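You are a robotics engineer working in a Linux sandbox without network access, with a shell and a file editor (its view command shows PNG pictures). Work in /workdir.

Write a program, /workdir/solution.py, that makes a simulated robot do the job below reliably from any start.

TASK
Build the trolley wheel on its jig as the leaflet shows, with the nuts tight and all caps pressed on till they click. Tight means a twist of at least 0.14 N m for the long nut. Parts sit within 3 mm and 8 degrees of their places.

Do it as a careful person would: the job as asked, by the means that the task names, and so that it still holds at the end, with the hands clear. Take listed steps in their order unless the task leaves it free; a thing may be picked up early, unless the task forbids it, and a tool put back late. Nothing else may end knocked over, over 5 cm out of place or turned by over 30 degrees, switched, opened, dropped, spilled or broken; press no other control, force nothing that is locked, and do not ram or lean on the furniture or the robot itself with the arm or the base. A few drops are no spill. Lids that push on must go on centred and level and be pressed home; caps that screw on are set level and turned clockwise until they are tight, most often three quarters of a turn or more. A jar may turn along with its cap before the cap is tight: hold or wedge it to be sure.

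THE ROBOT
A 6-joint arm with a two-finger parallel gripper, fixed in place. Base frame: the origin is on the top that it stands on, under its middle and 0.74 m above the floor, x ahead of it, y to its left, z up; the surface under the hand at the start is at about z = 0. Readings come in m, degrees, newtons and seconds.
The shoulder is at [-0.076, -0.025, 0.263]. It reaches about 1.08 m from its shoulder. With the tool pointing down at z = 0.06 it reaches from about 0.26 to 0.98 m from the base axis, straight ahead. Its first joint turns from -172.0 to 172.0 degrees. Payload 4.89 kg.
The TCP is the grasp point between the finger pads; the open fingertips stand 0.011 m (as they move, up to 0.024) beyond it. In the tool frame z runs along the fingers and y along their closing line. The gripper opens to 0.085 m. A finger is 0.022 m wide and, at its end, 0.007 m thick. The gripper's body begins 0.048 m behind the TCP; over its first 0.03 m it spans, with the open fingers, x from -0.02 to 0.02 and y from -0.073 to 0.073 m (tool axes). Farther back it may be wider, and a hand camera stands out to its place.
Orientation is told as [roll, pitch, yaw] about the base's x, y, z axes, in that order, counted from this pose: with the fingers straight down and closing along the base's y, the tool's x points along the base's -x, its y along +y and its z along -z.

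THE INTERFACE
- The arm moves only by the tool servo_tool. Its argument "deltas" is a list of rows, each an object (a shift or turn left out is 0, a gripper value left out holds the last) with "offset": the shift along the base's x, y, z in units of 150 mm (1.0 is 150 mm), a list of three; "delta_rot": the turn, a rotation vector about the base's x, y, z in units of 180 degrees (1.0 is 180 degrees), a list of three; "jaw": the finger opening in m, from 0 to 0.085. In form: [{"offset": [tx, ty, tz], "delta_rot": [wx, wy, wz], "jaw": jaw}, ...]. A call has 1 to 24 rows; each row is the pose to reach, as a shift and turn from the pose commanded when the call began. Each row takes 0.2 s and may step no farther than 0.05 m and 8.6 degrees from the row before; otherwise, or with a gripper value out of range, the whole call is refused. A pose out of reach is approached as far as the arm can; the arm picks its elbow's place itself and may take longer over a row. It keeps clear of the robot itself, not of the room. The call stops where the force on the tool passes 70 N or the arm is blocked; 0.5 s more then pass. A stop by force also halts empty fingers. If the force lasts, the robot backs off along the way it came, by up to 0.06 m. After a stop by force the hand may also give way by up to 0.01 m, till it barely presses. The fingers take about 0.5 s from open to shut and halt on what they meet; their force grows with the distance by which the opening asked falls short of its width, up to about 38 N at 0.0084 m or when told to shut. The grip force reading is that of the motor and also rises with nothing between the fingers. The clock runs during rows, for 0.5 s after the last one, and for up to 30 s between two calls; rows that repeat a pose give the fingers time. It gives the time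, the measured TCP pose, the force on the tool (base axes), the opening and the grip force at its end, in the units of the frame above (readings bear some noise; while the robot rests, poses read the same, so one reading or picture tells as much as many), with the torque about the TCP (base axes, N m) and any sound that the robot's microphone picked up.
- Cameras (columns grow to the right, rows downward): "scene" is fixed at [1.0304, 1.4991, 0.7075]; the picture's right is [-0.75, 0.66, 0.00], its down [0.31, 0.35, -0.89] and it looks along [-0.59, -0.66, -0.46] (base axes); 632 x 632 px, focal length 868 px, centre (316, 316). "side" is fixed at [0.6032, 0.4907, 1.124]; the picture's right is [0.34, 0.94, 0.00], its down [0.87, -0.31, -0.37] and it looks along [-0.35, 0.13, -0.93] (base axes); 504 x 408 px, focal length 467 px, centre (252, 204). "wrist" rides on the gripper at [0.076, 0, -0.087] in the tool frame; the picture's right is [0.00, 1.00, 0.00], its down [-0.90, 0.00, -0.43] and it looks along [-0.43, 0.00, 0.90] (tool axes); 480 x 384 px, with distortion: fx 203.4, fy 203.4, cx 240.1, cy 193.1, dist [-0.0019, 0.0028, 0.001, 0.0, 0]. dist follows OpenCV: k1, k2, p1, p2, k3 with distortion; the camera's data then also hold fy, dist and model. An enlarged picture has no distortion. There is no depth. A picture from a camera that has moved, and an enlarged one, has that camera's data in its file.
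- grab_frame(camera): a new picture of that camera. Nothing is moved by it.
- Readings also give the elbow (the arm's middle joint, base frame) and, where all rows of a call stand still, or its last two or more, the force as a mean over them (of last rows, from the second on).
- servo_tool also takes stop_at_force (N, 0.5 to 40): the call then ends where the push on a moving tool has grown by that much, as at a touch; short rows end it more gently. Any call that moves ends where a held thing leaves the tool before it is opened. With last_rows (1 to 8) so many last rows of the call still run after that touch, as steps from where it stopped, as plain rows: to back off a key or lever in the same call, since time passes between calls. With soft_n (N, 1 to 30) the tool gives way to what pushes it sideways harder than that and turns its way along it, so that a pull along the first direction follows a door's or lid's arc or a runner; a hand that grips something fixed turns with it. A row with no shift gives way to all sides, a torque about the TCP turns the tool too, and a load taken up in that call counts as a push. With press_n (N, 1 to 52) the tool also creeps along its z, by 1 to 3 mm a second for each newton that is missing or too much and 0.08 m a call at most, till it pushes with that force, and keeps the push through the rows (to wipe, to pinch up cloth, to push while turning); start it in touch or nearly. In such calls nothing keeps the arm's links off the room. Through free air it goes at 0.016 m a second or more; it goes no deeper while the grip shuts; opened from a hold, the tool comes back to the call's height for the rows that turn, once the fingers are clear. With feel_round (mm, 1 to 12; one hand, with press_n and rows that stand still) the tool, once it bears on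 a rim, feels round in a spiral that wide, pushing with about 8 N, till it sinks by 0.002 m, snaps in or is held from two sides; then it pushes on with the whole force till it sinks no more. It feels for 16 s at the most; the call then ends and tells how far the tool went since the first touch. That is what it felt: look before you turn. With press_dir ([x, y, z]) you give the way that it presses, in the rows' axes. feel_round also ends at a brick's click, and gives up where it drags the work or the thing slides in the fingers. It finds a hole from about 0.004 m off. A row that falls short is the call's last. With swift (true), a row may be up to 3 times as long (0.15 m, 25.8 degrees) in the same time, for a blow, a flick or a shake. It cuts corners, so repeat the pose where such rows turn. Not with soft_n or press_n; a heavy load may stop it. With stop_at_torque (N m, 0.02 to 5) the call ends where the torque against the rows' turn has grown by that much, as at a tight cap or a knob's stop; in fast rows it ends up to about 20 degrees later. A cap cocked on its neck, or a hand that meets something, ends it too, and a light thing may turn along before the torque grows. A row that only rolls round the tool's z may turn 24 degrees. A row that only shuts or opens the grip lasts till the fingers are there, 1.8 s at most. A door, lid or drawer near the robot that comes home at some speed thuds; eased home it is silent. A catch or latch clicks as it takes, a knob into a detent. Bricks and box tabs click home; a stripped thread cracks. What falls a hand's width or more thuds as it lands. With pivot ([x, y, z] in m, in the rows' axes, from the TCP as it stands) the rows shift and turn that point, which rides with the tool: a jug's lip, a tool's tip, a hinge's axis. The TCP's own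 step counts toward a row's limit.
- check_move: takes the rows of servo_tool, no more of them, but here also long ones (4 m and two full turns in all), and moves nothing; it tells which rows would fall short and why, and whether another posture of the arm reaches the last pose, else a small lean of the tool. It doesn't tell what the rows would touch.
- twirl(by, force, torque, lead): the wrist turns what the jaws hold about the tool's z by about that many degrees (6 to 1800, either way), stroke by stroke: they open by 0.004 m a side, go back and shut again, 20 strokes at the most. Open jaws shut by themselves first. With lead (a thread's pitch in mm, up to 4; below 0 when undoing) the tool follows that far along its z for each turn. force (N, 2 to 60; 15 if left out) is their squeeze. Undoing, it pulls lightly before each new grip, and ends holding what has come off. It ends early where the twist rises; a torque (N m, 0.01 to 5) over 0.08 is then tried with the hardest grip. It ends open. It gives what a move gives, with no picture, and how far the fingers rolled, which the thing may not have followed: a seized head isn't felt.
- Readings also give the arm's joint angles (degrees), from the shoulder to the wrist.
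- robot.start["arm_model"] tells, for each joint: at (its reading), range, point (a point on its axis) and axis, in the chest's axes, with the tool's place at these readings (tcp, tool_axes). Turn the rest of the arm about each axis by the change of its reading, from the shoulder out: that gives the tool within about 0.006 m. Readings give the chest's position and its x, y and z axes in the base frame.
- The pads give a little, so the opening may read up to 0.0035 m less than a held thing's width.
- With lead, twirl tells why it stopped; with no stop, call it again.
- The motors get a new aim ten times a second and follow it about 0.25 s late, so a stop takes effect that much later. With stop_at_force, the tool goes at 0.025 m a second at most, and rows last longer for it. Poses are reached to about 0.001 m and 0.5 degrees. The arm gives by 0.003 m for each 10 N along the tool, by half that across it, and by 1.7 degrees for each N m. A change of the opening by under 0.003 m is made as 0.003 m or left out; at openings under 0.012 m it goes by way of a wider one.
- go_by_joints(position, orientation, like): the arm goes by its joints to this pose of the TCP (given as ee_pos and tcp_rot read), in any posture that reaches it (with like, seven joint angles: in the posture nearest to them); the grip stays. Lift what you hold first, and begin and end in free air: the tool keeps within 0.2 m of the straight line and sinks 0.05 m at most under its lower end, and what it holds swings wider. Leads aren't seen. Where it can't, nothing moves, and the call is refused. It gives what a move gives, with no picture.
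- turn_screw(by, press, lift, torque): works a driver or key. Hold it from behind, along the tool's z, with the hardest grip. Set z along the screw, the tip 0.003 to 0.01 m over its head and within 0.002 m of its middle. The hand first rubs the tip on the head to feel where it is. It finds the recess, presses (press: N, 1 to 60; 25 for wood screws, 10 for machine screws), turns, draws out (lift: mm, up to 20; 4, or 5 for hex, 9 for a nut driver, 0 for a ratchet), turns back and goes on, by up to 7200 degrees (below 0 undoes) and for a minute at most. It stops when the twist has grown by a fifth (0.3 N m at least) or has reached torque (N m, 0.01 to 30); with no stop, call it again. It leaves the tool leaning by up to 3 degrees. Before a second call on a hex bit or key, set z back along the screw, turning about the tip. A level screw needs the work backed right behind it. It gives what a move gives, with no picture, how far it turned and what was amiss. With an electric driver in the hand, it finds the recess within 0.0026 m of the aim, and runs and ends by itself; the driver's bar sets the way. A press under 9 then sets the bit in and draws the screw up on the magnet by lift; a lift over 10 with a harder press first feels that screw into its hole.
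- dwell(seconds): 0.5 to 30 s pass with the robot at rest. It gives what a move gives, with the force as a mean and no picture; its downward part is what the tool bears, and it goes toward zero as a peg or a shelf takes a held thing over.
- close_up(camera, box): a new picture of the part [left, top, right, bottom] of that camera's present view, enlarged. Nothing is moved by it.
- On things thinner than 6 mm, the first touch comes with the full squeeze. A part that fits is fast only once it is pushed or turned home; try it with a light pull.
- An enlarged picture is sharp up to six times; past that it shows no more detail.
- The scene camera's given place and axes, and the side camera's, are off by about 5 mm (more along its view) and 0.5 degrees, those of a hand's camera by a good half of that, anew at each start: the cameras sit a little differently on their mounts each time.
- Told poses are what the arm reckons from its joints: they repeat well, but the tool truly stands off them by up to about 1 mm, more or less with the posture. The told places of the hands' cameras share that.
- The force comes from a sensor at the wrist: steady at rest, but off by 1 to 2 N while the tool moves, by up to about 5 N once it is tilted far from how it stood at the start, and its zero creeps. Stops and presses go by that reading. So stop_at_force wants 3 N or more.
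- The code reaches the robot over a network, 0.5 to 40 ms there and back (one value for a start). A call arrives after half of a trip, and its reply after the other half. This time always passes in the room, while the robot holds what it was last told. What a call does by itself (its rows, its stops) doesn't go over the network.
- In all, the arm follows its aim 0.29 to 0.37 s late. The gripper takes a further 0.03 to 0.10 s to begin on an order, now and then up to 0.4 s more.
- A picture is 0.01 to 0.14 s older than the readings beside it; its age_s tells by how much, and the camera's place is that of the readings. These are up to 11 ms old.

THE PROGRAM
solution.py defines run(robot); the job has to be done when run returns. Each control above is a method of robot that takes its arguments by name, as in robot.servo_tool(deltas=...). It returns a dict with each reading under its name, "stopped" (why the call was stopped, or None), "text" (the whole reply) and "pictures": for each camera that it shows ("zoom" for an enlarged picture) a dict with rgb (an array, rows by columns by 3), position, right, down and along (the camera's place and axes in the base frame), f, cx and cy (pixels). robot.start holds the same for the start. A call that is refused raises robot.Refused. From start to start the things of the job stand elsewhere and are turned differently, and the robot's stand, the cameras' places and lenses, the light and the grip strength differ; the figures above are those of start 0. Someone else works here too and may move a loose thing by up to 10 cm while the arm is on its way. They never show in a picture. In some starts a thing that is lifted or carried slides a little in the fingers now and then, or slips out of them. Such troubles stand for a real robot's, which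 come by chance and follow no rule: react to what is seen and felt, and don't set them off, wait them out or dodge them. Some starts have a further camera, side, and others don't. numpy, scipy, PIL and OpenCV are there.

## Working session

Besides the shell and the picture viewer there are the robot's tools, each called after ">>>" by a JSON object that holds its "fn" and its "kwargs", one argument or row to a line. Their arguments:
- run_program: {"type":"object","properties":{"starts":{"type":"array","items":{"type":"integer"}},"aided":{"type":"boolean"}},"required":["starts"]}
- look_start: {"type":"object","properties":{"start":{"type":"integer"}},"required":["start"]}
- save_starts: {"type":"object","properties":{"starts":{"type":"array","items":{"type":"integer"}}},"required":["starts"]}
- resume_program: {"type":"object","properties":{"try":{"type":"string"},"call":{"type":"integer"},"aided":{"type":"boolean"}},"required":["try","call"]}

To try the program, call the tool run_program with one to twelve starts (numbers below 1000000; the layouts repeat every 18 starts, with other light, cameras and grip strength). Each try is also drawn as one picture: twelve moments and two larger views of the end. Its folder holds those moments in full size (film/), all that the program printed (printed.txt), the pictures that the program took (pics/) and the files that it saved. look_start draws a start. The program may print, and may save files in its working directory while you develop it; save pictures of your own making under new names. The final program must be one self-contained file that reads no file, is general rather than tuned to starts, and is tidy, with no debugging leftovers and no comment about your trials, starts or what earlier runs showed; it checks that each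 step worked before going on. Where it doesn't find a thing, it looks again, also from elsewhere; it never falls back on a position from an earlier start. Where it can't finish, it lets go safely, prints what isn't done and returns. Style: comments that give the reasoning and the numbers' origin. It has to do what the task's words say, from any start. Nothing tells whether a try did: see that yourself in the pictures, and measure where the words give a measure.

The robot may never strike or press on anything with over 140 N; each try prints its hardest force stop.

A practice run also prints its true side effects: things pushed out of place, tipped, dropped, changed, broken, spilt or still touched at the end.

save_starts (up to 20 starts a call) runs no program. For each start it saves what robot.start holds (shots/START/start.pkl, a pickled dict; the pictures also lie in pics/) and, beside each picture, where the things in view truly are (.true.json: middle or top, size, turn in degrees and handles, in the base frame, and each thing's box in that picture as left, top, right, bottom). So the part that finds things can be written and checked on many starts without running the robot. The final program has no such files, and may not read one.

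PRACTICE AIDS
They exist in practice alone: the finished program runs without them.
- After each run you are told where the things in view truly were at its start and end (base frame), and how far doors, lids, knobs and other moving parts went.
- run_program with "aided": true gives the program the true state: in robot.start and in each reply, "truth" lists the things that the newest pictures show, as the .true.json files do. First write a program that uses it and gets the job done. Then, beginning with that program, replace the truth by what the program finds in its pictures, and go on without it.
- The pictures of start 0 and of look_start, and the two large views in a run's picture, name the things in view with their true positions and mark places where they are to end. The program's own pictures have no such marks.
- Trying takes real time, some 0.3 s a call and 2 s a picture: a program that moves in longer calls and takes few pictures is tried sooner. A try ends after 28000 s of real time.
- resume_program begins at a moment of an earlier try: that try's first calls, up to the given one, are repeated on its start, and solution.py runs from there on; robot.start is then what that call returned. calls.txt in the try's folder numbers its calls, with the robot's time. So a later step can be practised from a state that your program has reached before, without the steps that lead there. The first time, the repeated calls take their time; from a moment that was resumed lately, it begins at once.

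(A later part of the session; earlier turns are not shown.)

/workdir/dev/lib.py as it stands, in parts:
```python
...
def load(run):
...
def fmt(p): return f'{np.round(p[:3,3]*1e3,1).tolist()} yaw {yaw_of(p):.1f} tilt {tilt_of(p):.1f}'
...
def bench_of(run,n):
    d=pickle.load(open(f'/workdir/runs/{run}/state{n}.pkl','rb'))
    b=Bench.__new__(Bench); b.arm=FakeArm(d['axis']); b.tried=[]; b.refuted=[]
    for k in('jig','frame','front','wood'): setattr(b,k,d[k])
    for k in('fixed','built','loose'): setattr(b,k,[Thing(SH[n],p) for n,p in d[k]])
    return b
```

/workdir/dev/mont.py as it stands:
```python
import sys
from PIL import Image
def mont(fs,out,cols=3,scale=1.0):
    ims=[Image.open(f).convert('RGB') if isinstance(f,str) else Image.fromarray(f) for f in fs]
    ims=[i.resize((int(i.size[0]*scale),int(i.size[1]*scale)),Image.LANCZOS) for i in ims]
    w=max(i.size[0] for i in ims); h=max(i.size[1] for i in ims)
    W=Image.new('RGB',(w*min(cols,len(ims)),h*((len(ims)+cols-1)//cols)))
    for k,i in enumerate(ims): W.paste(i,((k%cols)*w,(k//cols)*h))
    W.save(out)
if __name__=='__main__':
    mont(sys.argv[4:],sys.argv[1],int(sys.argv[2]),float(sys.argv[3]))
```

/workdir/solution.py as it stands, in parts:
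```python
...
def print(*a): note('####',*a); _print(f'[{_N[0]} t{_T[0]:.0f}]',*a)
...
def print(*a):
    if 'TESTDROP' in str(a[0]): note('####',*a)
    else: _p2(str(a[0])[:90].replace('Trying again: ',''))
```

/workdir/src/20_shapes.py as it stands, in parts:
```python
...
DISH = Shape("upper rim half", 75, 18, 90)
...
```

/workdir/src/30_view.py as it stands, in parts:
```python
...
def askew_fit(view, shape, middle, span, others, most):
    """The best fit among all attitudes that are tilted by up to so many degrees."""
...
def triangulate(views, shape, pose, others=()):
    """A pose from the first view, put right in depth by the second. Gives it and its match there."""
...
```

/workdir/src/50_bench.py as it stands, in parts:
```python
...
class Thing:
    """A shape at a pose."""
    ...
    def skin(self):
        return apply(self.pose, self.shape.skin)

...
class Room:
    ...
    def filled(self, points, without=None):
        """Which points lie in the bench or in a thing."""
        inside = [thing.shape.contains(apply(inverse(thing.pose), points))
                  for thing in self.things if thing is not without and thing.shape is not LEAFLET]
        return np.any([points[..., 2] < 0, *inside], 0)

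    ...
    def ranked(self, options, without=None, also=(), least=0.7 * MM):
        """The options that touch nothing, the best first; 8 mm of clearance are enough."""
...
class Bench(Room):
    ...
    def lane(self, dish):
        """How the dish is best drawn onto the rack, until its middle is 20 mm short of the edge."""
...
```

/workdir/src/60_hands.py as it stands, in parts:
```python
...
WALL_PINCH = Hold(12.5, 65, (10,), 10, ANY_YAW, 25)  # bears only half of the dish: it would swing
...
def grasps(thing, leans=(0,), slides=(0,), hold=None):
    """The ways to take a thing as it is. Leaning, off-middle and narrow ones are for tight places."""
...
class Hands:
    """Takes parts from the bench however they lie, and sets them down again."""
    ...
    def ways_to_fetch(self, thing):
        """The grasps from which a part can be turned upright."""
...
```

>>> {"fn": "run_program", "kwargs": {
  "starts": [66,1000,1001,1002,1003,1004,1005,1006,1007,1008]
}}

```text
start 66: the program ran to its end; ended at 2392 s after 2003 calls; force stops 0; side effects: none; picture: runs/055_start66/film.png
truly, at the start (base frame, m): 
truly, at the end (base frame, m): studded hub middle [0.1, 0.5, 0.077], turned 91.0 degrees; sealed bearing middle [-0.012, 0.383, 0.004], turned 19.0 degrees; sealed bearing middle [0.304, 0.281, 0.004], turned 108.0 degrees; spacer tube middle [0.234, 0.412, 0.009], turned 118.0 degrees; rim half middle [0.099, 0.501, 0.058], turned 91.0 degrees; rim half middle [0.078, 0.373, 0.059], turned 96.0 degrees; solid tyre middle [0.099, 0.502, 0.067], turned 65.0 degrees; flat washer middle [0.267, 0.653, 0.019], turned 90.0 degrees; flat washer middle [0.219, 0.653, 0.019], turned 90.0 degrees; flat washer middle [0.05, 0.8,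 0.002], turned 104.0 degrees; flat washer middle [-0.04, 0.69, 0.002], turned 98.0 degrees; long nut middle [-0.049, 0.82, 0.009], turned -107.0 degrees; stud cap middle [0.281, 0.443, 0.009], turned -92.0 degrees; long nut middle [0.01, 0.86, 0.009], turned -170.0 degrees; stud cap middle [0.079, 0.86, 0.009], turned -52.0 degrees; long nut middle [-0.079, 0.579, 0.009], turned -101.0 degrees
[44 t139] the long nut has moved.
[89 t335] the lower rim half slipped out of the fingers.
[429 t1284] the arm didn't get to [0.032 0.345 0.078]: out of reach.
[499 t1402] the arm didn't get to [0.045 0.323 0.071]: out of reach.
[565 t1520] the arm didn't get to [0.045 0.323 0.071]: out of reach.
[635 t1642] the arm didn't get to [0.032 0.346 0.078]: out of reach.
[701 t1772] the arm didn't get to [0.103 0.347 0.107]: out of reach.
[770 t1893] the arm didn't get to [0.032 0.345 0.078]: out of reach.
[838 t2012] the arm didn't get to [0.045 0.323 0.071]: out of reach.
[907 t2143] the arm didn't get to [0.093 0.35  0.115]: out of reach.
[977 t2273] the arm didn't get to [0.103 0.346 0.107]: out of reach.
[1029 t2389] the arm didn't get to [0.032 0.346 0.078]: out of reach.
[1029 t2389] Stopped: the upper rim half couldn't be mounted. Not mounted: upper rim half, bearing, spa
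[1029 t2392] finished

start 1000: the program ran to its end; ended at 6292 s after 3421 calls; force stops 0; side effects: none; picture: runs/055_start1000/film.png
truly, at the start (base frame, m): studded hub middle [0.092, 0.696, 0.031], turned -8.0 degrees; sealed bearing middle [0.363, 0.584, 0.004], turned -87.0 degrees; sealed bearing middle [0.072, 0.395, 0.004], turned 158.0 degrees; spacer tube middle [0.409, 0.392, 0.009], turned -164.0 degrees; rim half middle [0.08, 0.91, 0.009], turned 119.0 degrees; rim half middle [0.322, 0.946, 0.009], turned 33.0 degrees; solid tyre middle [0.286, 0.174, 0.025], turned 85.0 degrees; flat washer middle [0.367, 0.653, 0.019], turned 90.0 degrees; flat washer middle [0.319, 0.653, 0.019], turned 90.0 degrees; flat washer middle [0.271, 0.653, 0.019], turned 90.0 degrees; flat washer middle [0.223, 0.653, 0.019], turned 90.0 degrees; long nut middle [0.134, 0.589, 0.009], turned 58.0 degrees; stud cap middle [0.281, 0.385, 0.009], turned 105.0 degrees; long nut middle [0.316, 0.538, 0.009], turned 125.0 degrees; stud cap middle [0.192, 0.405, 0.009], turned 29.0 degrees; long nut middle [0.091, 0.547, 0.009], turned 69.0 degrees
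truly, at the end (base frame, m): studded hub middle [0.2, 0.5, 0.077], turned -1.0 degrees; sealed bearing middle [0.363, 0.584, 0.004], turned -87.0 degrees; sealed bearing middle [0.351, 0.33, 0.004], turned -6.0 degrees; spacer tube middle [0.409, 0.392, 0.009], turned -164.0 degrees; rim half middle [0.201, 0.501, 0.058], turned 179.0 degrees; rim half middle [0.197, 0.469, 0.116], turned 35.0 degrees; solid tyre middle [0.201, 0.501, 0.067], turned 68.0 degrees; flat washer middle [0.367, 0.653, 0.019], turned 90.0 degrees; flat washer middle [0.319, 0.653, 0.019], turned 90.0 degrees; flat washer middle [0.301, 0.28, 0.002], turned 60.0 degrees; flat washer middle [0.139, 0.731, 0.002], turned 105.0 degrees; long nut middle [0.05, 0.64, 0.009], turned 134.0 degrees; stud cap middle [0.28, 0.386, 0.009], turned 106.0 degrees; long nut middle [0.15, 0.81, 0.009], turned 164.0 degrees; stud cap middle [0.069, 0.69, 0.009], turned 58.0 degrees; long nut middle [0.07, 0.77, 0.009], turned 69.0 degrees
[82 t274] the stud cap isn't where it was.
[132 t411] the stud cap isn't where it was.
[180 t541] the long nut isn't where it was.
[238 t682] the fingers shut to 0.0104 m, not on the long nut.
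[290 t826] the lower rim half can't be made out in the fingers.
[290 t841] the lower rim half slipped out of the fingers.
[341 t982] the fingers met something beside the stud cap.
[388 t1115] the fingers met something beside the stud cap.
[535 t1746] the fingers can't get at the stud cap.
[583 t1903] the fingers can't get at the stud cap.
[633 t2081] the stud cap isn't where it was.
[682 t2227] the fingers can't get at the stud cap.
[810 t2867] the stud cap isn't where it was.
[872 t3207] the stud cap isn't where it was.
[938 t3585] the stud cap isn't where it was.
[998 t3906] the stud cap isn't where it was.
[1062 t4277] no upper rim half is to be seen.
[1122 t4581] the stud cap isn't where it was.
[1182 t4890] the stud cap isn't where it was.
[1244 t5238] the stud cap isn't where it was.
[1305 t5581] the stud cap isn't where it was.
[1368 t5919] the stud cap isn't where it was.
[1431 t6286] the stud cap isn't where it was.
[1431 t6286] Stopped: the upper rim half couldn't be mounted. Not mounted: upper rim half, bearing, spa
[1431 t6292] finished

start 1001: the program ran to its end; ended at 2133 s after 1425 calls; force stops 0; side effects: none; picture: runs/055_start1001/film.png
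truly, at the start (base frame, m): 
truly, at the end (base frame, m): studded hub middle [0.2, 0.501, 0.077], turned 92.0 degrees; sealed bearing middle [0.27, 0.29, 0.004], turned -80.0 degrees; sealed bearing middle [0.329, 0.539, 0.004], turned -1.0 degrees; spacer tube middle [0.07, 0.77, 0.009], turned 9.0 degrees; rim half middle [0.2, 0.501, 0.058], turned 91.0 degrees; rim half middle [0.282, 0.94, 0.009], turned -26.0 degrees; solid tyre middle [0.285, 0.489, 0.076], turned 79.0 degrees; flat washer middle [0.367, 0.653, 0.019], turned 90.0 degrees; flat washer middle [0.319, 0.653, 0.019], turned 90.0 degrees; flat washer middle [0.271, 0.653, 0.019], turned 90.0 degrees; flat washer middle [0.06, 0.69, 0.002], turned 105.0 degrees; long nut middle [0.05, 0.64, 0.009], turned 137.0 degrees; stud cap middle [0.07, 0.85, 0.009], turned -40.0 degrees; long nut middle [0.11, 0.681, 0.009], turned -50.0 degrees; stud cap middle [0.062, 0.473, 0.009], turned 91.0 degrees; long nut middle [0.328, 0.705, 0.017], turned -121.0 degrees
[183 t783] the fingers can't get at the bearing.
[222 t911] the fingers can't get at the bearing.
[266 t1054] the fingers can't get at the bearing.
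[322 t1189] the fingers can't get at the bearing.
[378 t1323] the fingers can't get at the bearing.
[432 t1451] the fingers can't get at the bearing.
[472 t1580] the fingers can't get at the bearing.
[515 t1710] the fingers can't get at the bearing.
[571 t1842] the fingers can't get at the bearing.
[615 t1970] the fingers can't get at the bearing.
[670 t2100] the fingers can't get at the bearing.
[670 t2100] Stopped: the tyre couldn't be mounted. Not mounted: tyre, upper rim half, bearing, spacer,
[670 t2133] finished

start 1002: the program ran to its end; ended at 1443 s after 1038 calls; force stops 0; side effects: none; picture: runs/055_start1002/film.png
truly, at the start (base frame, m): 
truly, at the end (base frame, m): studded hub middle [0.1, 0.5, 0.077], turned 92.0 degrees; sealed bearing middle [-0.012, 0.383, 0.004], turned 19.0 degrees; sealed bearing middle [0.304, 0.281, 0.004], turned 108.0 degrees; spacer tube middle [0.234, 0.412, 0.009], turned 118.0 degrees; rim half middle [0.099, 0.499, 0.058], turned 92.0 degrees; rim half middle [0.099, 0.499, 0.076], turned 92.0 degrees; solid tyre middle [0.098, 0.499, 0.067], turned 84.0 degrees; flat washer middle [0.267, 0.653, 0.019], turned 90.0 degrees; flat washer middle [0.219, 0.653, 0.019], turned 90.0 degrees; flat washer middle [0.171, 0.653, 0.019], turned 90.0 degrees; flat washer middle [0.039, 0.72, 0.002], turned 98.0 degrees; long nut middle [0.059, 0.781, 0.009], turned -107.0 degrees; stud cap middle [0.281, 0.443, 0.009], turned -92.0 degrees; long nut middle [-0.05, 0.82, 0.009], turned 130.0 degrees; stud cap middle [-0.011, 0.76, 0.009], turned -51.0 degrees; long nut middle [-0.079, 0.579, 0.009], turned -101.0 degrees
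[374 t1274] the upper rim half slipped out of the fingers.
[440 t1443] finished

start 1003: the program ran to its end; ended at 5096 s after 2498 calls; force stops 0; side effects: none; picture: runs/055_start1003/film.png
truly, at the start (base frame, m): 
truly, at the end (base frame, m): studded hub middle [0.2, 0.5, 0.077], turned 176.0 degrees; sealed bearing middle [0.347, 0.33, 0.004], turned 62.0 degrees; sealed bearing middle [0.069, 0.77, 0.004], turned -1.0 degrees; spacer tube middle [0.129, 0.721, 0.009], turned 74.0 degrees; rim half middle [0.2, 0.499, 0.058], turned 86.0 degrees; rim half middle [0.2, 0.51, 0.116], turned 12.0 degrees; solid tyre middle [0.199, 0.499, 0.067], turned 98.0 degrees; flat washer middle [0.367, 0.653, 0.019], turned 90.0 degrees; flat washer middle [0.319, 0.653, 0.019], turned 90.0 degrees; flat washer middle [0.089, 0.851, 0.002], turned 105.0 degrees; flat washer middle [0.159, 0.86, 0.002], turned 97.0 degrees; long nut middle [0.396, 0.606, 0.009], turned -110.0 degrees; stud cap middle [0.138, 0.8, 0.009], turned -138.0 degrees; long nut middle [0.386, 0.735, 0.017], turned 24.0 degrees; stud cap middle [0.16, 0.761, 0.009], turned -84.0 degrees; long nut middle [0.206, 0.712, 0.017], turned -100.0 degrees
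[256 t1258] no upper rim half is to be seen.
[336 t1645] no upper rim half is to be seen.
[408 t2026] no upper rim half is to be seen.
[483 t2440] no upper rim half is to be seen.
[555 t2825] no upper rim half is to be seen.
[627 t3211] no upper rim half is to be seen.
[695 t3549] no upper rim half is to be seen.
[771 t3969] no upper rim half is to be seen.
[845 t4330] no upper rim half is to be seen.
[914 t4707] no upper rim half is to be seen.
[988 t5093] no upper rim half is to be seen.
[988 t5093] Stopped: the upper rim half couldn't be mounted. Not mounted: upper rim half, bearing, spa
[988 t5096] finished

start 1004: the program ran to its end; ended at 2189 s after 1361 calls; force stops 0; side effects: none; picture: runs/055_start1004/film.png
truly, at the start (base frame, m): 
truly, at the end (base frame, m): studded hub middle [0.201, 0.5, 0.077], turned 91.0 degrees; sealed bearing middle [0.37, 0.51, 0.004], turned 23.0 degrees; sealed bearing middle [0.071, 0.77, 0.004], turned -61.0 degrees; spacer tube middle [0.051, 0.524, 0.009], turned 100.0 degrees; rim half middle [0.2, 0.5, 0.058], turned 90.0 degrees; rim half middle [0.299, 0.914, 0.009], turned -143.0 degrees; solid tyre middle [0.276, 0.433, 0.076], turned 80.0 degrees; flat washer middle [0.367, 0.653, 0.019], turned 90.0 degrees; flat washer middle [0.319, 0.653, 0.019], turned 90.0 degrees; flat washer middle [0.271, 0.653, 0.019], turned 90.0 degrees; flat washer middle [0.223, 0.653, 0.019], turned 90.0 degrees; long nut middle [0.06, 0.69, 0.009], turned -60.0 degrees; stud cap middle [0.357, 0.449, 0.009], turned 1.0 degrees; long nut middle [0.161, 0.801, 0.009], turned -61.0 degrees; stud cap middle [0.348, 0.594, 0.009], turned -128.0 degrees; long nut middle [0.131, 0.72, 0.009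], turned -48.0 degrees
[106 t552] the tyre slipped out of the fingers.
[190 t802] the fingers can't get at the stud cap.
[236 t948] the fingers can't get at the stud cap.
[280 t1106] the stud cap isn't where it was.
[331 t1266] the fingers can't get at the stud cap.
[376 t1418] the stud cap isn't where it was.
[423 t1574] the fingers can't get at the stud cap.
[467 t1717] the fingers can't get at the stud cap.
[511 t1859] the fingers can't get at the stud cap.
[559 t2007] the stud cap isn't where it was.
[607 t2164] the fingers can't get at the stud cap.
[607 t2164] Stopped: the tyre couldn't be mounted. Not mounted: tyre, upper rim half, bearing, spacer,
[607 t2189] finished

start 1005: the program ran to its end; ended at 2416 s after 1498 calls; force stops 0; side effects: none; picture: runs/055_start1005/film.png
truly, at the start (base frame, m): 
truly, at the end (base frame, m): studded hub middle [0.15, 0.5, 0.077], turned 87.0 degrees; sealed bearing middle [0.346, 0.27, 0.004], turned 57.0 degrees; sealed bearing middle [0.0, 0.36, 0.004], turned -59.0 degrees; spacer tube middle [0.276, 0.591, 0.009], turned 27.0 degrees; rim half middle [0.15, 0.499, 0.058], turned 86.0 degrees; rim half middle [0.06, 0.592, 0.059], turned 0.0 degrees; solid tyre middle [0.151, 0.499, 0.067], turned 52.0 degrees; flat washer middle [0.317, 0.653, 0.019], turned 90.0 degrees; flat washer middle [0.269, 0.653, 0.019], turned 90.0 degrees; flat washer middle [0.029, 0.74, 0.002], turned 99.0 degrees; flat washer middle [0.089, 0.731, 0.002], turned 105.0 degrees; long nut middle [0.019, 0.86, 0.009], turned 98.0 degrees; stud cap middle [0.02, 0.69, 0.009], turned -76.0 degrees; long nut middle [-0.002, 0.79, 0.009], turned 108.0 degrees; stud cap middle [0.32, 0.546, 0.009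], turned -149.0 degrees; long nut middle [-0.001, 0.64, 0.009], turned 133.0 degrees
[233 t929] the fingers can't get at the stud cap.
[282 t1067] the fingers can't get at the stud cap.
[331 t1223] the fingers can't get at the stud cap.
[383 t1372] the fingers can't get at the stud cap.
[430 t1529] the fingers can't get at the stud cap.
[477 t1669] the fingers can't get at the stud cap.
[526 t1803] the fingers can't get at the stud cap.
[576 t1945] the fingers can't get at the stud cap.
[629 t2096] the fingers can't get at the stud cap.
[680 t2230] the fingers can't get at the stud cap.
[732 t2383] the fingers can't get at the stud cap.
[732 t2383] Stopped: the upper rim half couldn't be mounted. Not mounted: upper rim half, bearing, spa
[732 t2416] finished

start 1006: the program ran to its end; ended at 2097 s after 1369 calls; force stops 0; side effects: none; picture: runs/055_start1006/film.png
truly, at the start (base frame, m): 
truly, at the end (base frame, m): studded hub middle [0.15, 0.5, 0.077], turned 91.0 degrees; sealed bearing middle [0.369, 0.502, 0.004], turned -9.0 degrees; sealed bearing middle [0.313, 0.344, 0.004], turned 12.0 degrees; spacer tube middle [0.07, 0.821, 0.009], turned 18.0 degrees; rim half middle [0.15, 0.499, 0.058], turned 91.0 degrees; rim half middle [0.255, 0.826, 0.013], turned -15.0 degrees; solid tyre middle [0.15, 0.499, 0.067], turned 66.0 degrees; flat washer middle [0.317, 0.653, 0.019], turned 90.0 degrees; flat washer middle [0.269, 0.653, 0.019], turned 90.0 degrees; flat washer middle [0.221, 0.653, 0.019], turned 90.0 degrees; flat washer middle [0.173, 0.653, 0.019], turned 90.0 degrees; long nut middle [0.09, 0.72, 0.009], turned 131.0 degrees; stud cap middle [0.04, 0.77, 0.009], turned 64.0 degrees; long nut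 middle [0.02, 0.85, 0.009], turned 43.0 degrees; stud cap middle [0.192, 0.701, 0.017], turned -138.0 degrees; long nut middle [0.02, 0.69, 0.009], turned -45.0 degrees
[288 t1090] the upper rim half slipped out of the fingers.
[315 t1183] the fingers can't get at the upper rim half.
[342 t1259] the fingers can't get at the upper rim half.
[369 t1353] the fingers can't get at the upper rim half.
[394 t1440] the fingers can't get at the upper rim half.
[420 t1531] the fingers can't get at the upper rim half.
[446 t1624] the fingers can't get at the upper rim half.
[472 t1716] the fingers can't get at the upper rim half.
[498 t1808] the fingers can't get at the upper rim half.
[524 t1900] the fingers can't get at the upper rim half.
[553 t2002] the fingers can't get at the upper rim half.
[580 t2091] the fingers can't get at the upper rim half.
[580 t2091] Stopped: the upper rim half couldn't be mounted. Not mounted: upper rim half, bearing, spa
[580 t2097] finished

start 1007: the program ran to its end; ended at 3659 s after 2018 calls; force stops 0; side effects: none; picture: runs/055_start1007/film.png
truly, at the start (base frame, m): 
truly, at the end (base frame, m): studded hub middle [0.2, 0.5, 0.077], turned 0.0 degrees; sealed bearing middle [0.086, 0.413, 0.004], turned -39.0 degrees; sealed bearing middle [0.364, 0.452, 0.004], turned 52.0 degrees; spacer tube middle [0.069, 0.689, 0.009], turned 15.0 degrees; rim half middle [0.265, 0.449, 0.06], turned 83.0 degrees; rim half middle [0.334, 0.94, 0.009], turned -108.0 degrees; solid tyre middle [0.205, 0.242, 0.025], turned 95.0 degrees; flat washer middle [0.367, 0.653, 0.019], turned 90.0 degrees; flat washer middle [0.319, 0.653, 0.019], turned 90.0 degrees; flat washer middle [0.271, 0.653, 0.019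], turned 90.0 degrees; flat washer middle [0.223, 0.653, 0.019], turned 90.0 degrees; long nut middle [0.369, 0.574, 0.009], turned 164.0 degrees; stud cap middle [0.188, 0.831, 0.009], turned -151.0 degrees; long nut middle [0.434, 0.574, 0.009], turned -15.0 degrees; stud cap middle [0.397, 0.504, 0.009], turned 130.0 degrees; long nut middle [0.139, 0.769, 0.009], turned -56.0 degrees
[126 t471] the stud cap isn't where it was.
[240 t909] the fingers can't get at the stud cap.
[334 t1204] the stud cap isn't where it was.
[428 t1471] the fingers can't get at the stud cap.
[526 t1780] the stud cap isn't where it was.
[619 t2056] the fingers can't get at the stud cap.
[721 t2386] the fingers can't get at the stud cap.
[822 t2694] the long nut isn't where it was.
[923 t3022] the fingers can't get at the stud cap.
[1024 t3368] the long nut isn't where it was.
[1108 t3634] the fingers can't get at the stud cap.
[1108 t3634] Stopped: the lower rim half couldn't be mounted. Not mounted: lower rim half, tyre, upper 
[1108 t3659] finished

start 1008: the program ran to its end; ended at 1303 s after 885 calls; force stops 0; side effects: none; picture: runs/055_start1008/film.png
truly, at the start (base frame, m): 
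truly, at the end (base frame, m): studded hub middle [0.2, 0.5, 0.077], turned -90.0 degrees; sealed bearing middle [0.403, 0.565, 0.004], turned -136.0 degrees; sealed bearing middle [0.173, 0.328, 0.004], turned 73.0 degrees; spacer tube middle [0.314, 0.598, 0.009], turned 13.0 degrees; rim half middle [0.201, 0.5, 0.058], turned 90.0 degrees; rim half middle [0.2, 0.5, 0.076], turned 90.0 degrees; solid tyre middle [0.201, 0.5, 0.067], turned 102.0 degrees; flat washer middle [0.367, 0.653, 0.019], turned 90.0 degrees; flat washer middle [0.319, 0.653, 0.019], turned 90.0 degrees; flat washer middle [0.271, 0.653, 0.019], turned 90.0 degrees; flat washer middle [0.1, 0.71, 0.002], turned 105.0 degrees; long nut middle [0.14, 0.78, 0.009], turned -122.0 degrees; stud cap middle [0.418, 0.792, 0.009], turned 64.0 degrees; long nut middle [0.05, 0.791, 0.009], turned -125.0 degrees; stud cap middle [0.325, 0.715, 0.017], turned -123.0 degrees; long nut middle [0.366, 0.762, 0.017], turned 103.0 degrees
[306 t1116] the spacer isn't where it was.
[363 t1303] finished
```

```bash
cd /workdir; cp final_051.py solution.py; for s in 1001 1004 1005 1007; do echo "-- $s"; grep -v " scan " runs/055_start$s/trace.txt | grep -m1 -B7 "can't get at" | cut -c1-120; done; python3 - <<'E'
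import glob,cv2,numpy as np
ims=[cv2.imread(sorted(glob.glob(f'/workdir/runs/055_start{s}/film/*.png'))[-1]) for s in (66,1000,1001,1003,1004,1005,1006,1007)]
print(ims[0].shape)
ims=[cv2.resize(i,(480,int(480*i.shape[0]/i.shape[1]))) for i in ims]
cv2.imwrite('/workdir/tmp/a.png',np.vstack([np.hstack(ims[:4]),np.hstack(ims[4:])]))
E
```

```text
-- 1001
  [178] glance bearing [313.8, 374.5, 0.0] yaw 0.4 tilt 0.0 m=0.88  t=120
   down [ 0.1  0.4 -0. ] cost 4.0
  [179] held bearing [313.6, 374.1, 26.5] yaw 0.4 tilt 0.9 m=0.95  t=120
   held d [-0.5  0.   0.7] rot [-0.2  0.6  0. ] w 27.6
  [180] held bearing [271.2, 290.3, 30.5] yaw 0.4 tilt 0.9 m=0.96  t=120
   held d [-0.1  0.1 -0.1] rot [-0.   0.9  0. ] w 27.6
  [181] inspect bearing [329.4, 538.7, 0.0] yaw 0.2 tilt 0.0 m=0.83  t=121
#### the fingers can't get at the bearing.
-- 1004
  [143] on tyre [201.3, 501.0, 32.5] yaw 44.9 tilt 2.4 m=0.16  t=108
   on: colour 0.15 depth 10.0 off 2.0
  [181] inspect tyre [268.0, 438.1, 52.6] yaw 51.4 tilt 23.4 m=0.92  t=136
  [183] inspect bearing [370.1, 509.7, 0.0] yaw 0.2 tilt 0.0 m=0.88  t=137
  [185] inspect long nut [319.7, 387.4, -7.2] yaw -235.9 tilt 42.8 m=0.63  t=149
  [187] wheel hub [200.2, 499.7, 45.5] yaw 46.2 tilt 0.0 m=0.94  t=150
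  [188] inspect stud cap [357.2, 448.7, 0.0] yaw 0.0 tilt 0.0 m=0.88  t=151
#### the fingers can't get at the stud cap.
-- 1005
   held d [ 0.8 -0.9 -0.2] rot [-0.7 -0.1 -1.2] w 59.7
#### Trying again: TESTDROP upper rim half r=73.
  [182] on upper rim half [150.0, 498.9, 63.2] yaw 40.8 tilt 1.9 m=0.53  t=135
   on: colour 0.14 depth 6.7 off 1.1
  [228] inspect upper rim half [64.8, 585.9, 53.6] yaw -54.6 tilt 56.4 m=0.88  t=175
  [230] wheel hub [149.7, 499.2, 45.5] yaw 41.8 tilt 0.0 m=0.98  t=176
  [231] inspect stud cap [20.9, 530.8, 0.0] yaw 0.0 tilt 0.0 m=0.90  t=177
#### the fingers can't get at the stud cap.
-- 1007
  [235] glance stud cap [307.5, 522.9, 0.7] yaw 0.0 tilt 0.0 m=0.94  t=353
   down [ 0.2  0.3 -0.3] cost 5.0
  [236] held stud cap [307.2, 523.2, 27.9] yaw 0.1 tilt 0.5 m=0.89  t=353
   held d [-0.5  0.3  0.7] rot [-0.5 -0.1 -0.3] w 16.8
  [237] held stud cap [188.4, 830.1, 29.2] yaw -29.9 tilt 0.7 m=0.95  t=353
   held d [ 0.4  0.1 -0.1] rot [-0.1 -0.7 -0.1] w 16.8
  [238] inspect stud cap [281.7, 485.9, -0.2] yaw -150.1 tilt 4.5 m=0.67  t=358
#### the fingers can't get at the stud cap.
(400, 640, 3)
```

View /workdir/tmp/a.png

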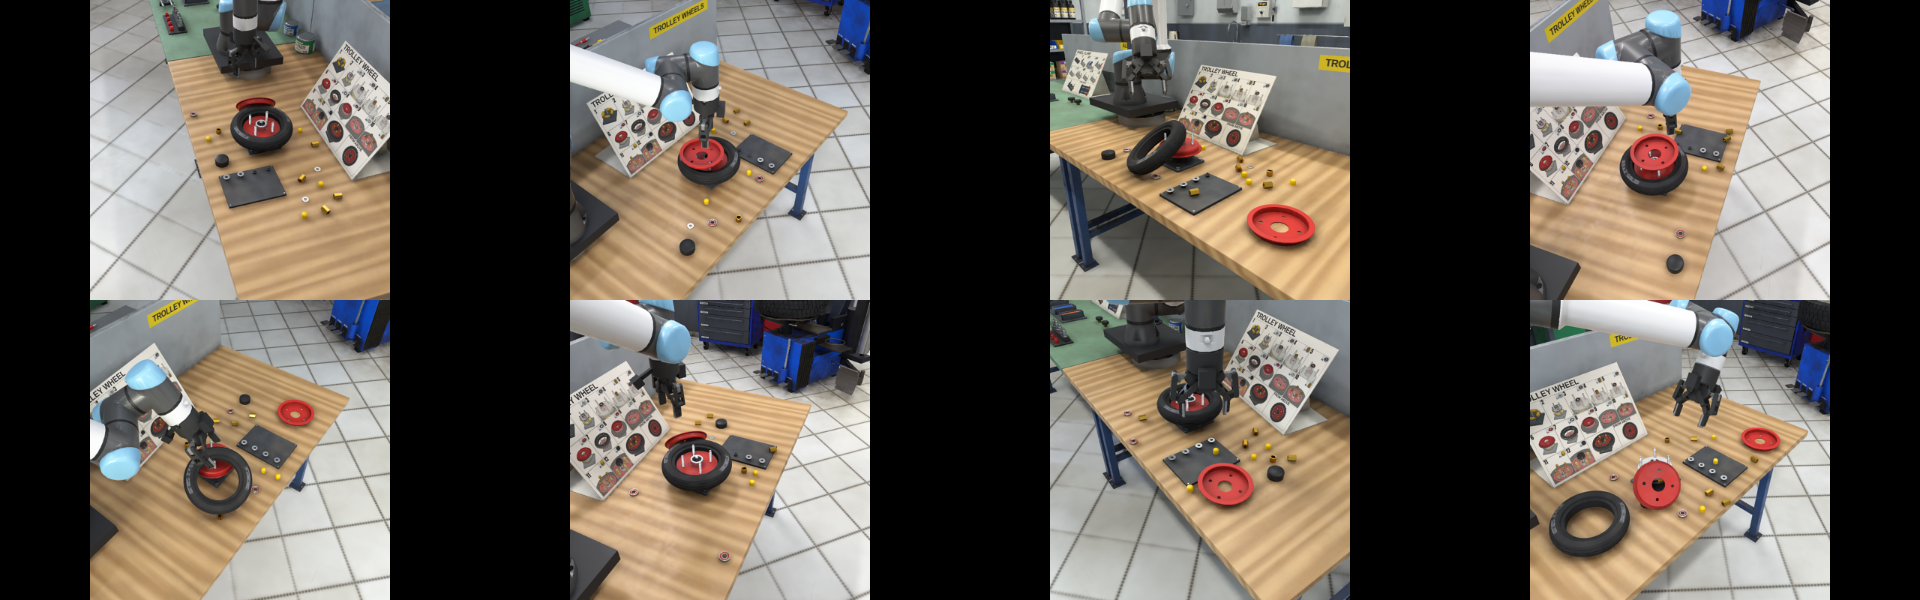

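```bash
cd /workdir; grep -v " scan " runs/055_start1000/trace.txt | grep -B3 "####" | cut -c1-110 | head -42; echo; grep -v " scan " runs/055_start1006/trace.txt | grep -m1 -B16 "can't get at" | cut -c1-110; grep -E "^\[429\]" runs/055_start66/moves.txt | head -12 | cut -c1-250
```

```text
   down [-0.6 -0.1 -0.2] cost 1.832965261548038
  [36] held lower rim half [77.8, 909.1, 27.4] yaw 75.2 tilt 0.0 m=0.93  t=24
   held d [ 1.1 -0.3  0.7] rot [-0.  0. -1.] w 48.8
#### Trying again: TESTDROP lower rim half r=40.
--
  [77] inspect lower rim half [232.0, 488.7, 61.7] yaw -266.0 tilt 45.7 m=0.89  t=69
  [79] wheel hub [199.6, 499.7, 45.5] yaw 46.6 tilt 0.0 m=0.88  t=69
  [80] inspect stud cap [198.6, 539.0, 50.5] yaw -193.3 tilt 90.0 m=0.32  t=74
#### the stud cap isn't where it was.
--
  [127] inspect lower rim half [232.0, 488.6, 61.3] yaw -266.4 tilt 45.6 m=0.88  t=129
  [129] wheel hub [199.8, 499.4, 45.5] yaw 46.6 tilt 0.0 m=0.92  t=129
  [130] inspect stud cap [164.7, 547.0, 72.0] yaw 43.1 tilt 90.0 m=0.00  t=132
#### the stud cap isn't where it was.
--
  [175] inspect lower rim half [231.7, 488.7, 62.0] yaw -266.1 tilt 45.7 m=0.88  t=187
  [177] wheel hub [199.5, 499.5, 45.5] yaw 46.6 tilt 0.0 m=0.89  t=187
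  [178] inspect long nut [209.2, 528.6, 52.5] yaw -196.7 tilt 90.0 m=0.49  t=190
#### the long nut isn't where it was.
--
  [235] inspect long nut [307.1, 530.5, 8.5] yaw -227.5 tilt 90.0 m=0.98  t=245
  [237] glance long nut [310.6, 524.4, 8.0] yaw -226.1 tilt 90.0 m=1.00  t=245
   down [ 0.5  0.3 -0.1] cost 3.75
#### the fingers shut to 0.0104 m, not on the long nut.
--
   down [ 0.4 -0.6 -0. ] cost 8.183364584083165
  [289] held lower rim half [228.8, 491.4, 84.0] yaw -262.1 tilt 50.0 m=0.34  t=306
   held d [-3.5 -2.5  7.5] rot [ 9.2 -0.2  0.8] w 56.3
#### the lower rim half can't be made out in the fingers.
   !! servo_tool stopped in row 4: the held thing left the tool; the commanded pose is now the measured one
#### the lower rim half slipped out of the fingers.
--
  [338] inspect stud cap [191.7, 405.1, 0.0] yaw 0.0 tilt 0.0 m=0.91  t=362
  [340] glance stud cap [191.6, 404.6, 0.3] yaw -0.0 tilt 0.0 m=0.97  t=363
   down [ 0.5 -0.4 31. ] cost 4.166666666666662
#### the fingers met something beside the stud cap.
--
  [385] inspect stud cap [191.7, 405.1, 0.0] yaw 0.0 tilt 0.0 m=0.90  t=417
  [387] glance stud cap [191.5, 404.9, 0.2] yaw 0.0 tilt 0.0 m=0.84  t=419
   down [ 0.1  0.4 29.6] cost 6.333333333333333
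#### the fingers met something beside the stud cap.
--

   held d [ 0.   0.3 -0. ] rot [-0.2 -0.  -0. ] w 19.5
  [282] inspect spacer [330.6, 826.0, 0.0] yaw 0.2 tilt 0.0 m=0.97  t=226
  [284] glance spacer [330.9, 825.5, 0.0] yaw 0.3 tilt 0.0 m=0.93  t=227
   down [ 0.3 -0.3  0.1] cost 0.0
  [285] held spacer [330.8, 825.8, 27.0] yaw 0.3 tilt 0.1 m=0.91  t=227
   held d [-0.5 -0.1  0.8] rot [-0.  -0.1  0. ] w 18.7
  [286] held spacer [70.5, 820.5, 29.9] yaw 15.2 tilt 0.3 m=0.95  t=227
   held d [-0.1  0.  -0. ] rot [-0.1  0.2 -0. ] w 18.7
  [287] glance upper rim half [300.5, 956.1, -0.7] yaw 31.9 tilt 0.0 m=0.93  t=227
   down [-0.1  0.2  0.1] cost 4.166666666666667
   !! servo_tool stopped in row 21: the held thing left the tool; the commanded pose is now the measured one
#### the upper rim half slipped out of the fingers.
  [288] on upper rim half [150.9, 499.6, 65.1] yaw 45.9 tilt 0.5 m=0.47  t=228
   on: colour 0.13 depth 4.8 off 1.1
  [312] wheel hub [150.3, 500.3, 45.5] yaw 45.9 tilt 0.0 m=0.99  t=258
  [313] inspect upper rim half [255.9, 827.1, 0.0] yaw 30.3 tilt 0.0 m=0.79  t=262
#### the fingers can't get at the upper rim half.
[429] 1280.4 #954 servo n=17 [] jaw=0.0685 p=[33.2, 346.3, 140.6] r=[20.8, 13.2, -58.8] F=[-0.9, 0.7, 1.1] M=[-0.19, -0.04, -0.09] w=0.0683 
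[429] 1283.9 #955 servo n=14 [] jaw=None p=[130.5, 402.6, 220.3] r=[0.1, 0.0, -60.0] F=[-0.7, 1.2, -0.2] M=[-0.21, -0.07, -0.01] w=0.0683 
[429] 1284.9 #956 servo n=1 [] jaw=0.0733 p=[130.5, 402.6, 220.3] r=[0.1, 0.0, -60.0] F=[-0.6, 1.2, -0.1] M=[-0.21, -0.05, 0.0] w=0.0731 
[429] 1286.2 #957 servo n=3 [] jaw=None p=[130.2, 401.7, 255.7] r=[0.2, 0.0, -60.0] F=[-0.7, 0.4, -0.1] M=[-0.07, -0.08, -0.01] w=0.0731 
[429] 1289.1 #959 servo n=9 [] jaw=0.085 p=[125.2, 456.4, 250.3] r=[0.1, 0.0, -60.0] F=[-0.7, 0.4, -0.8] M=[-0.09, -0.06, -0.01] w=0.0851 
[429] 1292.9 #962 servo n=15 [] jaw=0.085 p=[101.2, 439.6, 251.1] r=[-0.1, 0.0, 0.0] F=[-0.4, 0.8, -0.5] M=[-0.14, -0.04, -0.02] w=0.0851 
```

```bash
cd /workdir/dev; python3 - <<'E'
from lib import *
L=load('055_start1006'); b=bench_of('055_start1006','_end'); h=Hands(b); k=0
for n,e in L.items():
    if n>=313 and e['tag']=='inspect' and e['shape'] is DISH and k<4:
        k+=1; t=Thing(DISH,e['pose'])
        a,f=askew_fit(e['views'][0],DISH,t.middle,0.03,e['others'],60); a,g=triangulate(e['views'],DISH,a,e['others'])
        b.loose=[x for x in b.loose if x.shape is not DISH]
        print(n,'flat %.2f'%e['match'],'inside %.3f'%b.filled(t.skin[::3]+Z*0.003).mean(),fmt(a),'%.2f %.2f'%(f,g))
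        t=Thing(DISH,a); b.loose.append(t)
        _, (*_, end), inward, in_way = b.lane(t)
        print('  direct',len(list(b.ranked(h.ways_to_fetch(t),t))),'pinch',len(list(b.ranked([o for o in grasps(t, hold=WALL_PINCH) if (o.tool[:3, 3] - t.middle) @ inward > 0.072],t))),end,inward,len(in_way))
print(fmt(b.fixed[2].pose))
E
cd ..; python3 dev/mont.py tmp/a.png 4 1 runs/055_start1006/v31{3,4}.jpg runs/055_start1000/v28{8,9}.jpg
```

```text
313 flat 0.79 inside 0.014 [255.8, 826.5, 2.7] yaw 30.3 tilt 3.2 1.00 1.00
  direct 23 pinch 4 [0.245 0.789 0.   ] [ 0.001 -1.    -0.   ] 0
340 flat 0.70 inside 0.015 [256.1, 826.1, 4.4] yaw 30.3 tilt 2.9 1.00 1.00
  direct 162 pinch 4 [0.245 0.789 0.   ] [ 0.001 -1.    -0.   ] 0
367 flat 0.80 inside 0.014 [255.8, 826.3, 3.9] yaw 30.3 tilt 3.2 1.00 1.00
  direct 118 pinch 4 [0.245 0.789 0.   ] [ 0.001 -1.    -0.   ] 0
392 flat 0.76 inside 0.014 [255.7, 826.7, 2.5] yaw 30.3 tilt 3.2 1.00 1.00
  direct 16 pinch 4 [0.245 0.789 0.   ] [ 0.001 -1.    -0.   ] 0
[245.1, 701.2, 0.0] yaw -270.0 tilt 0.0
```

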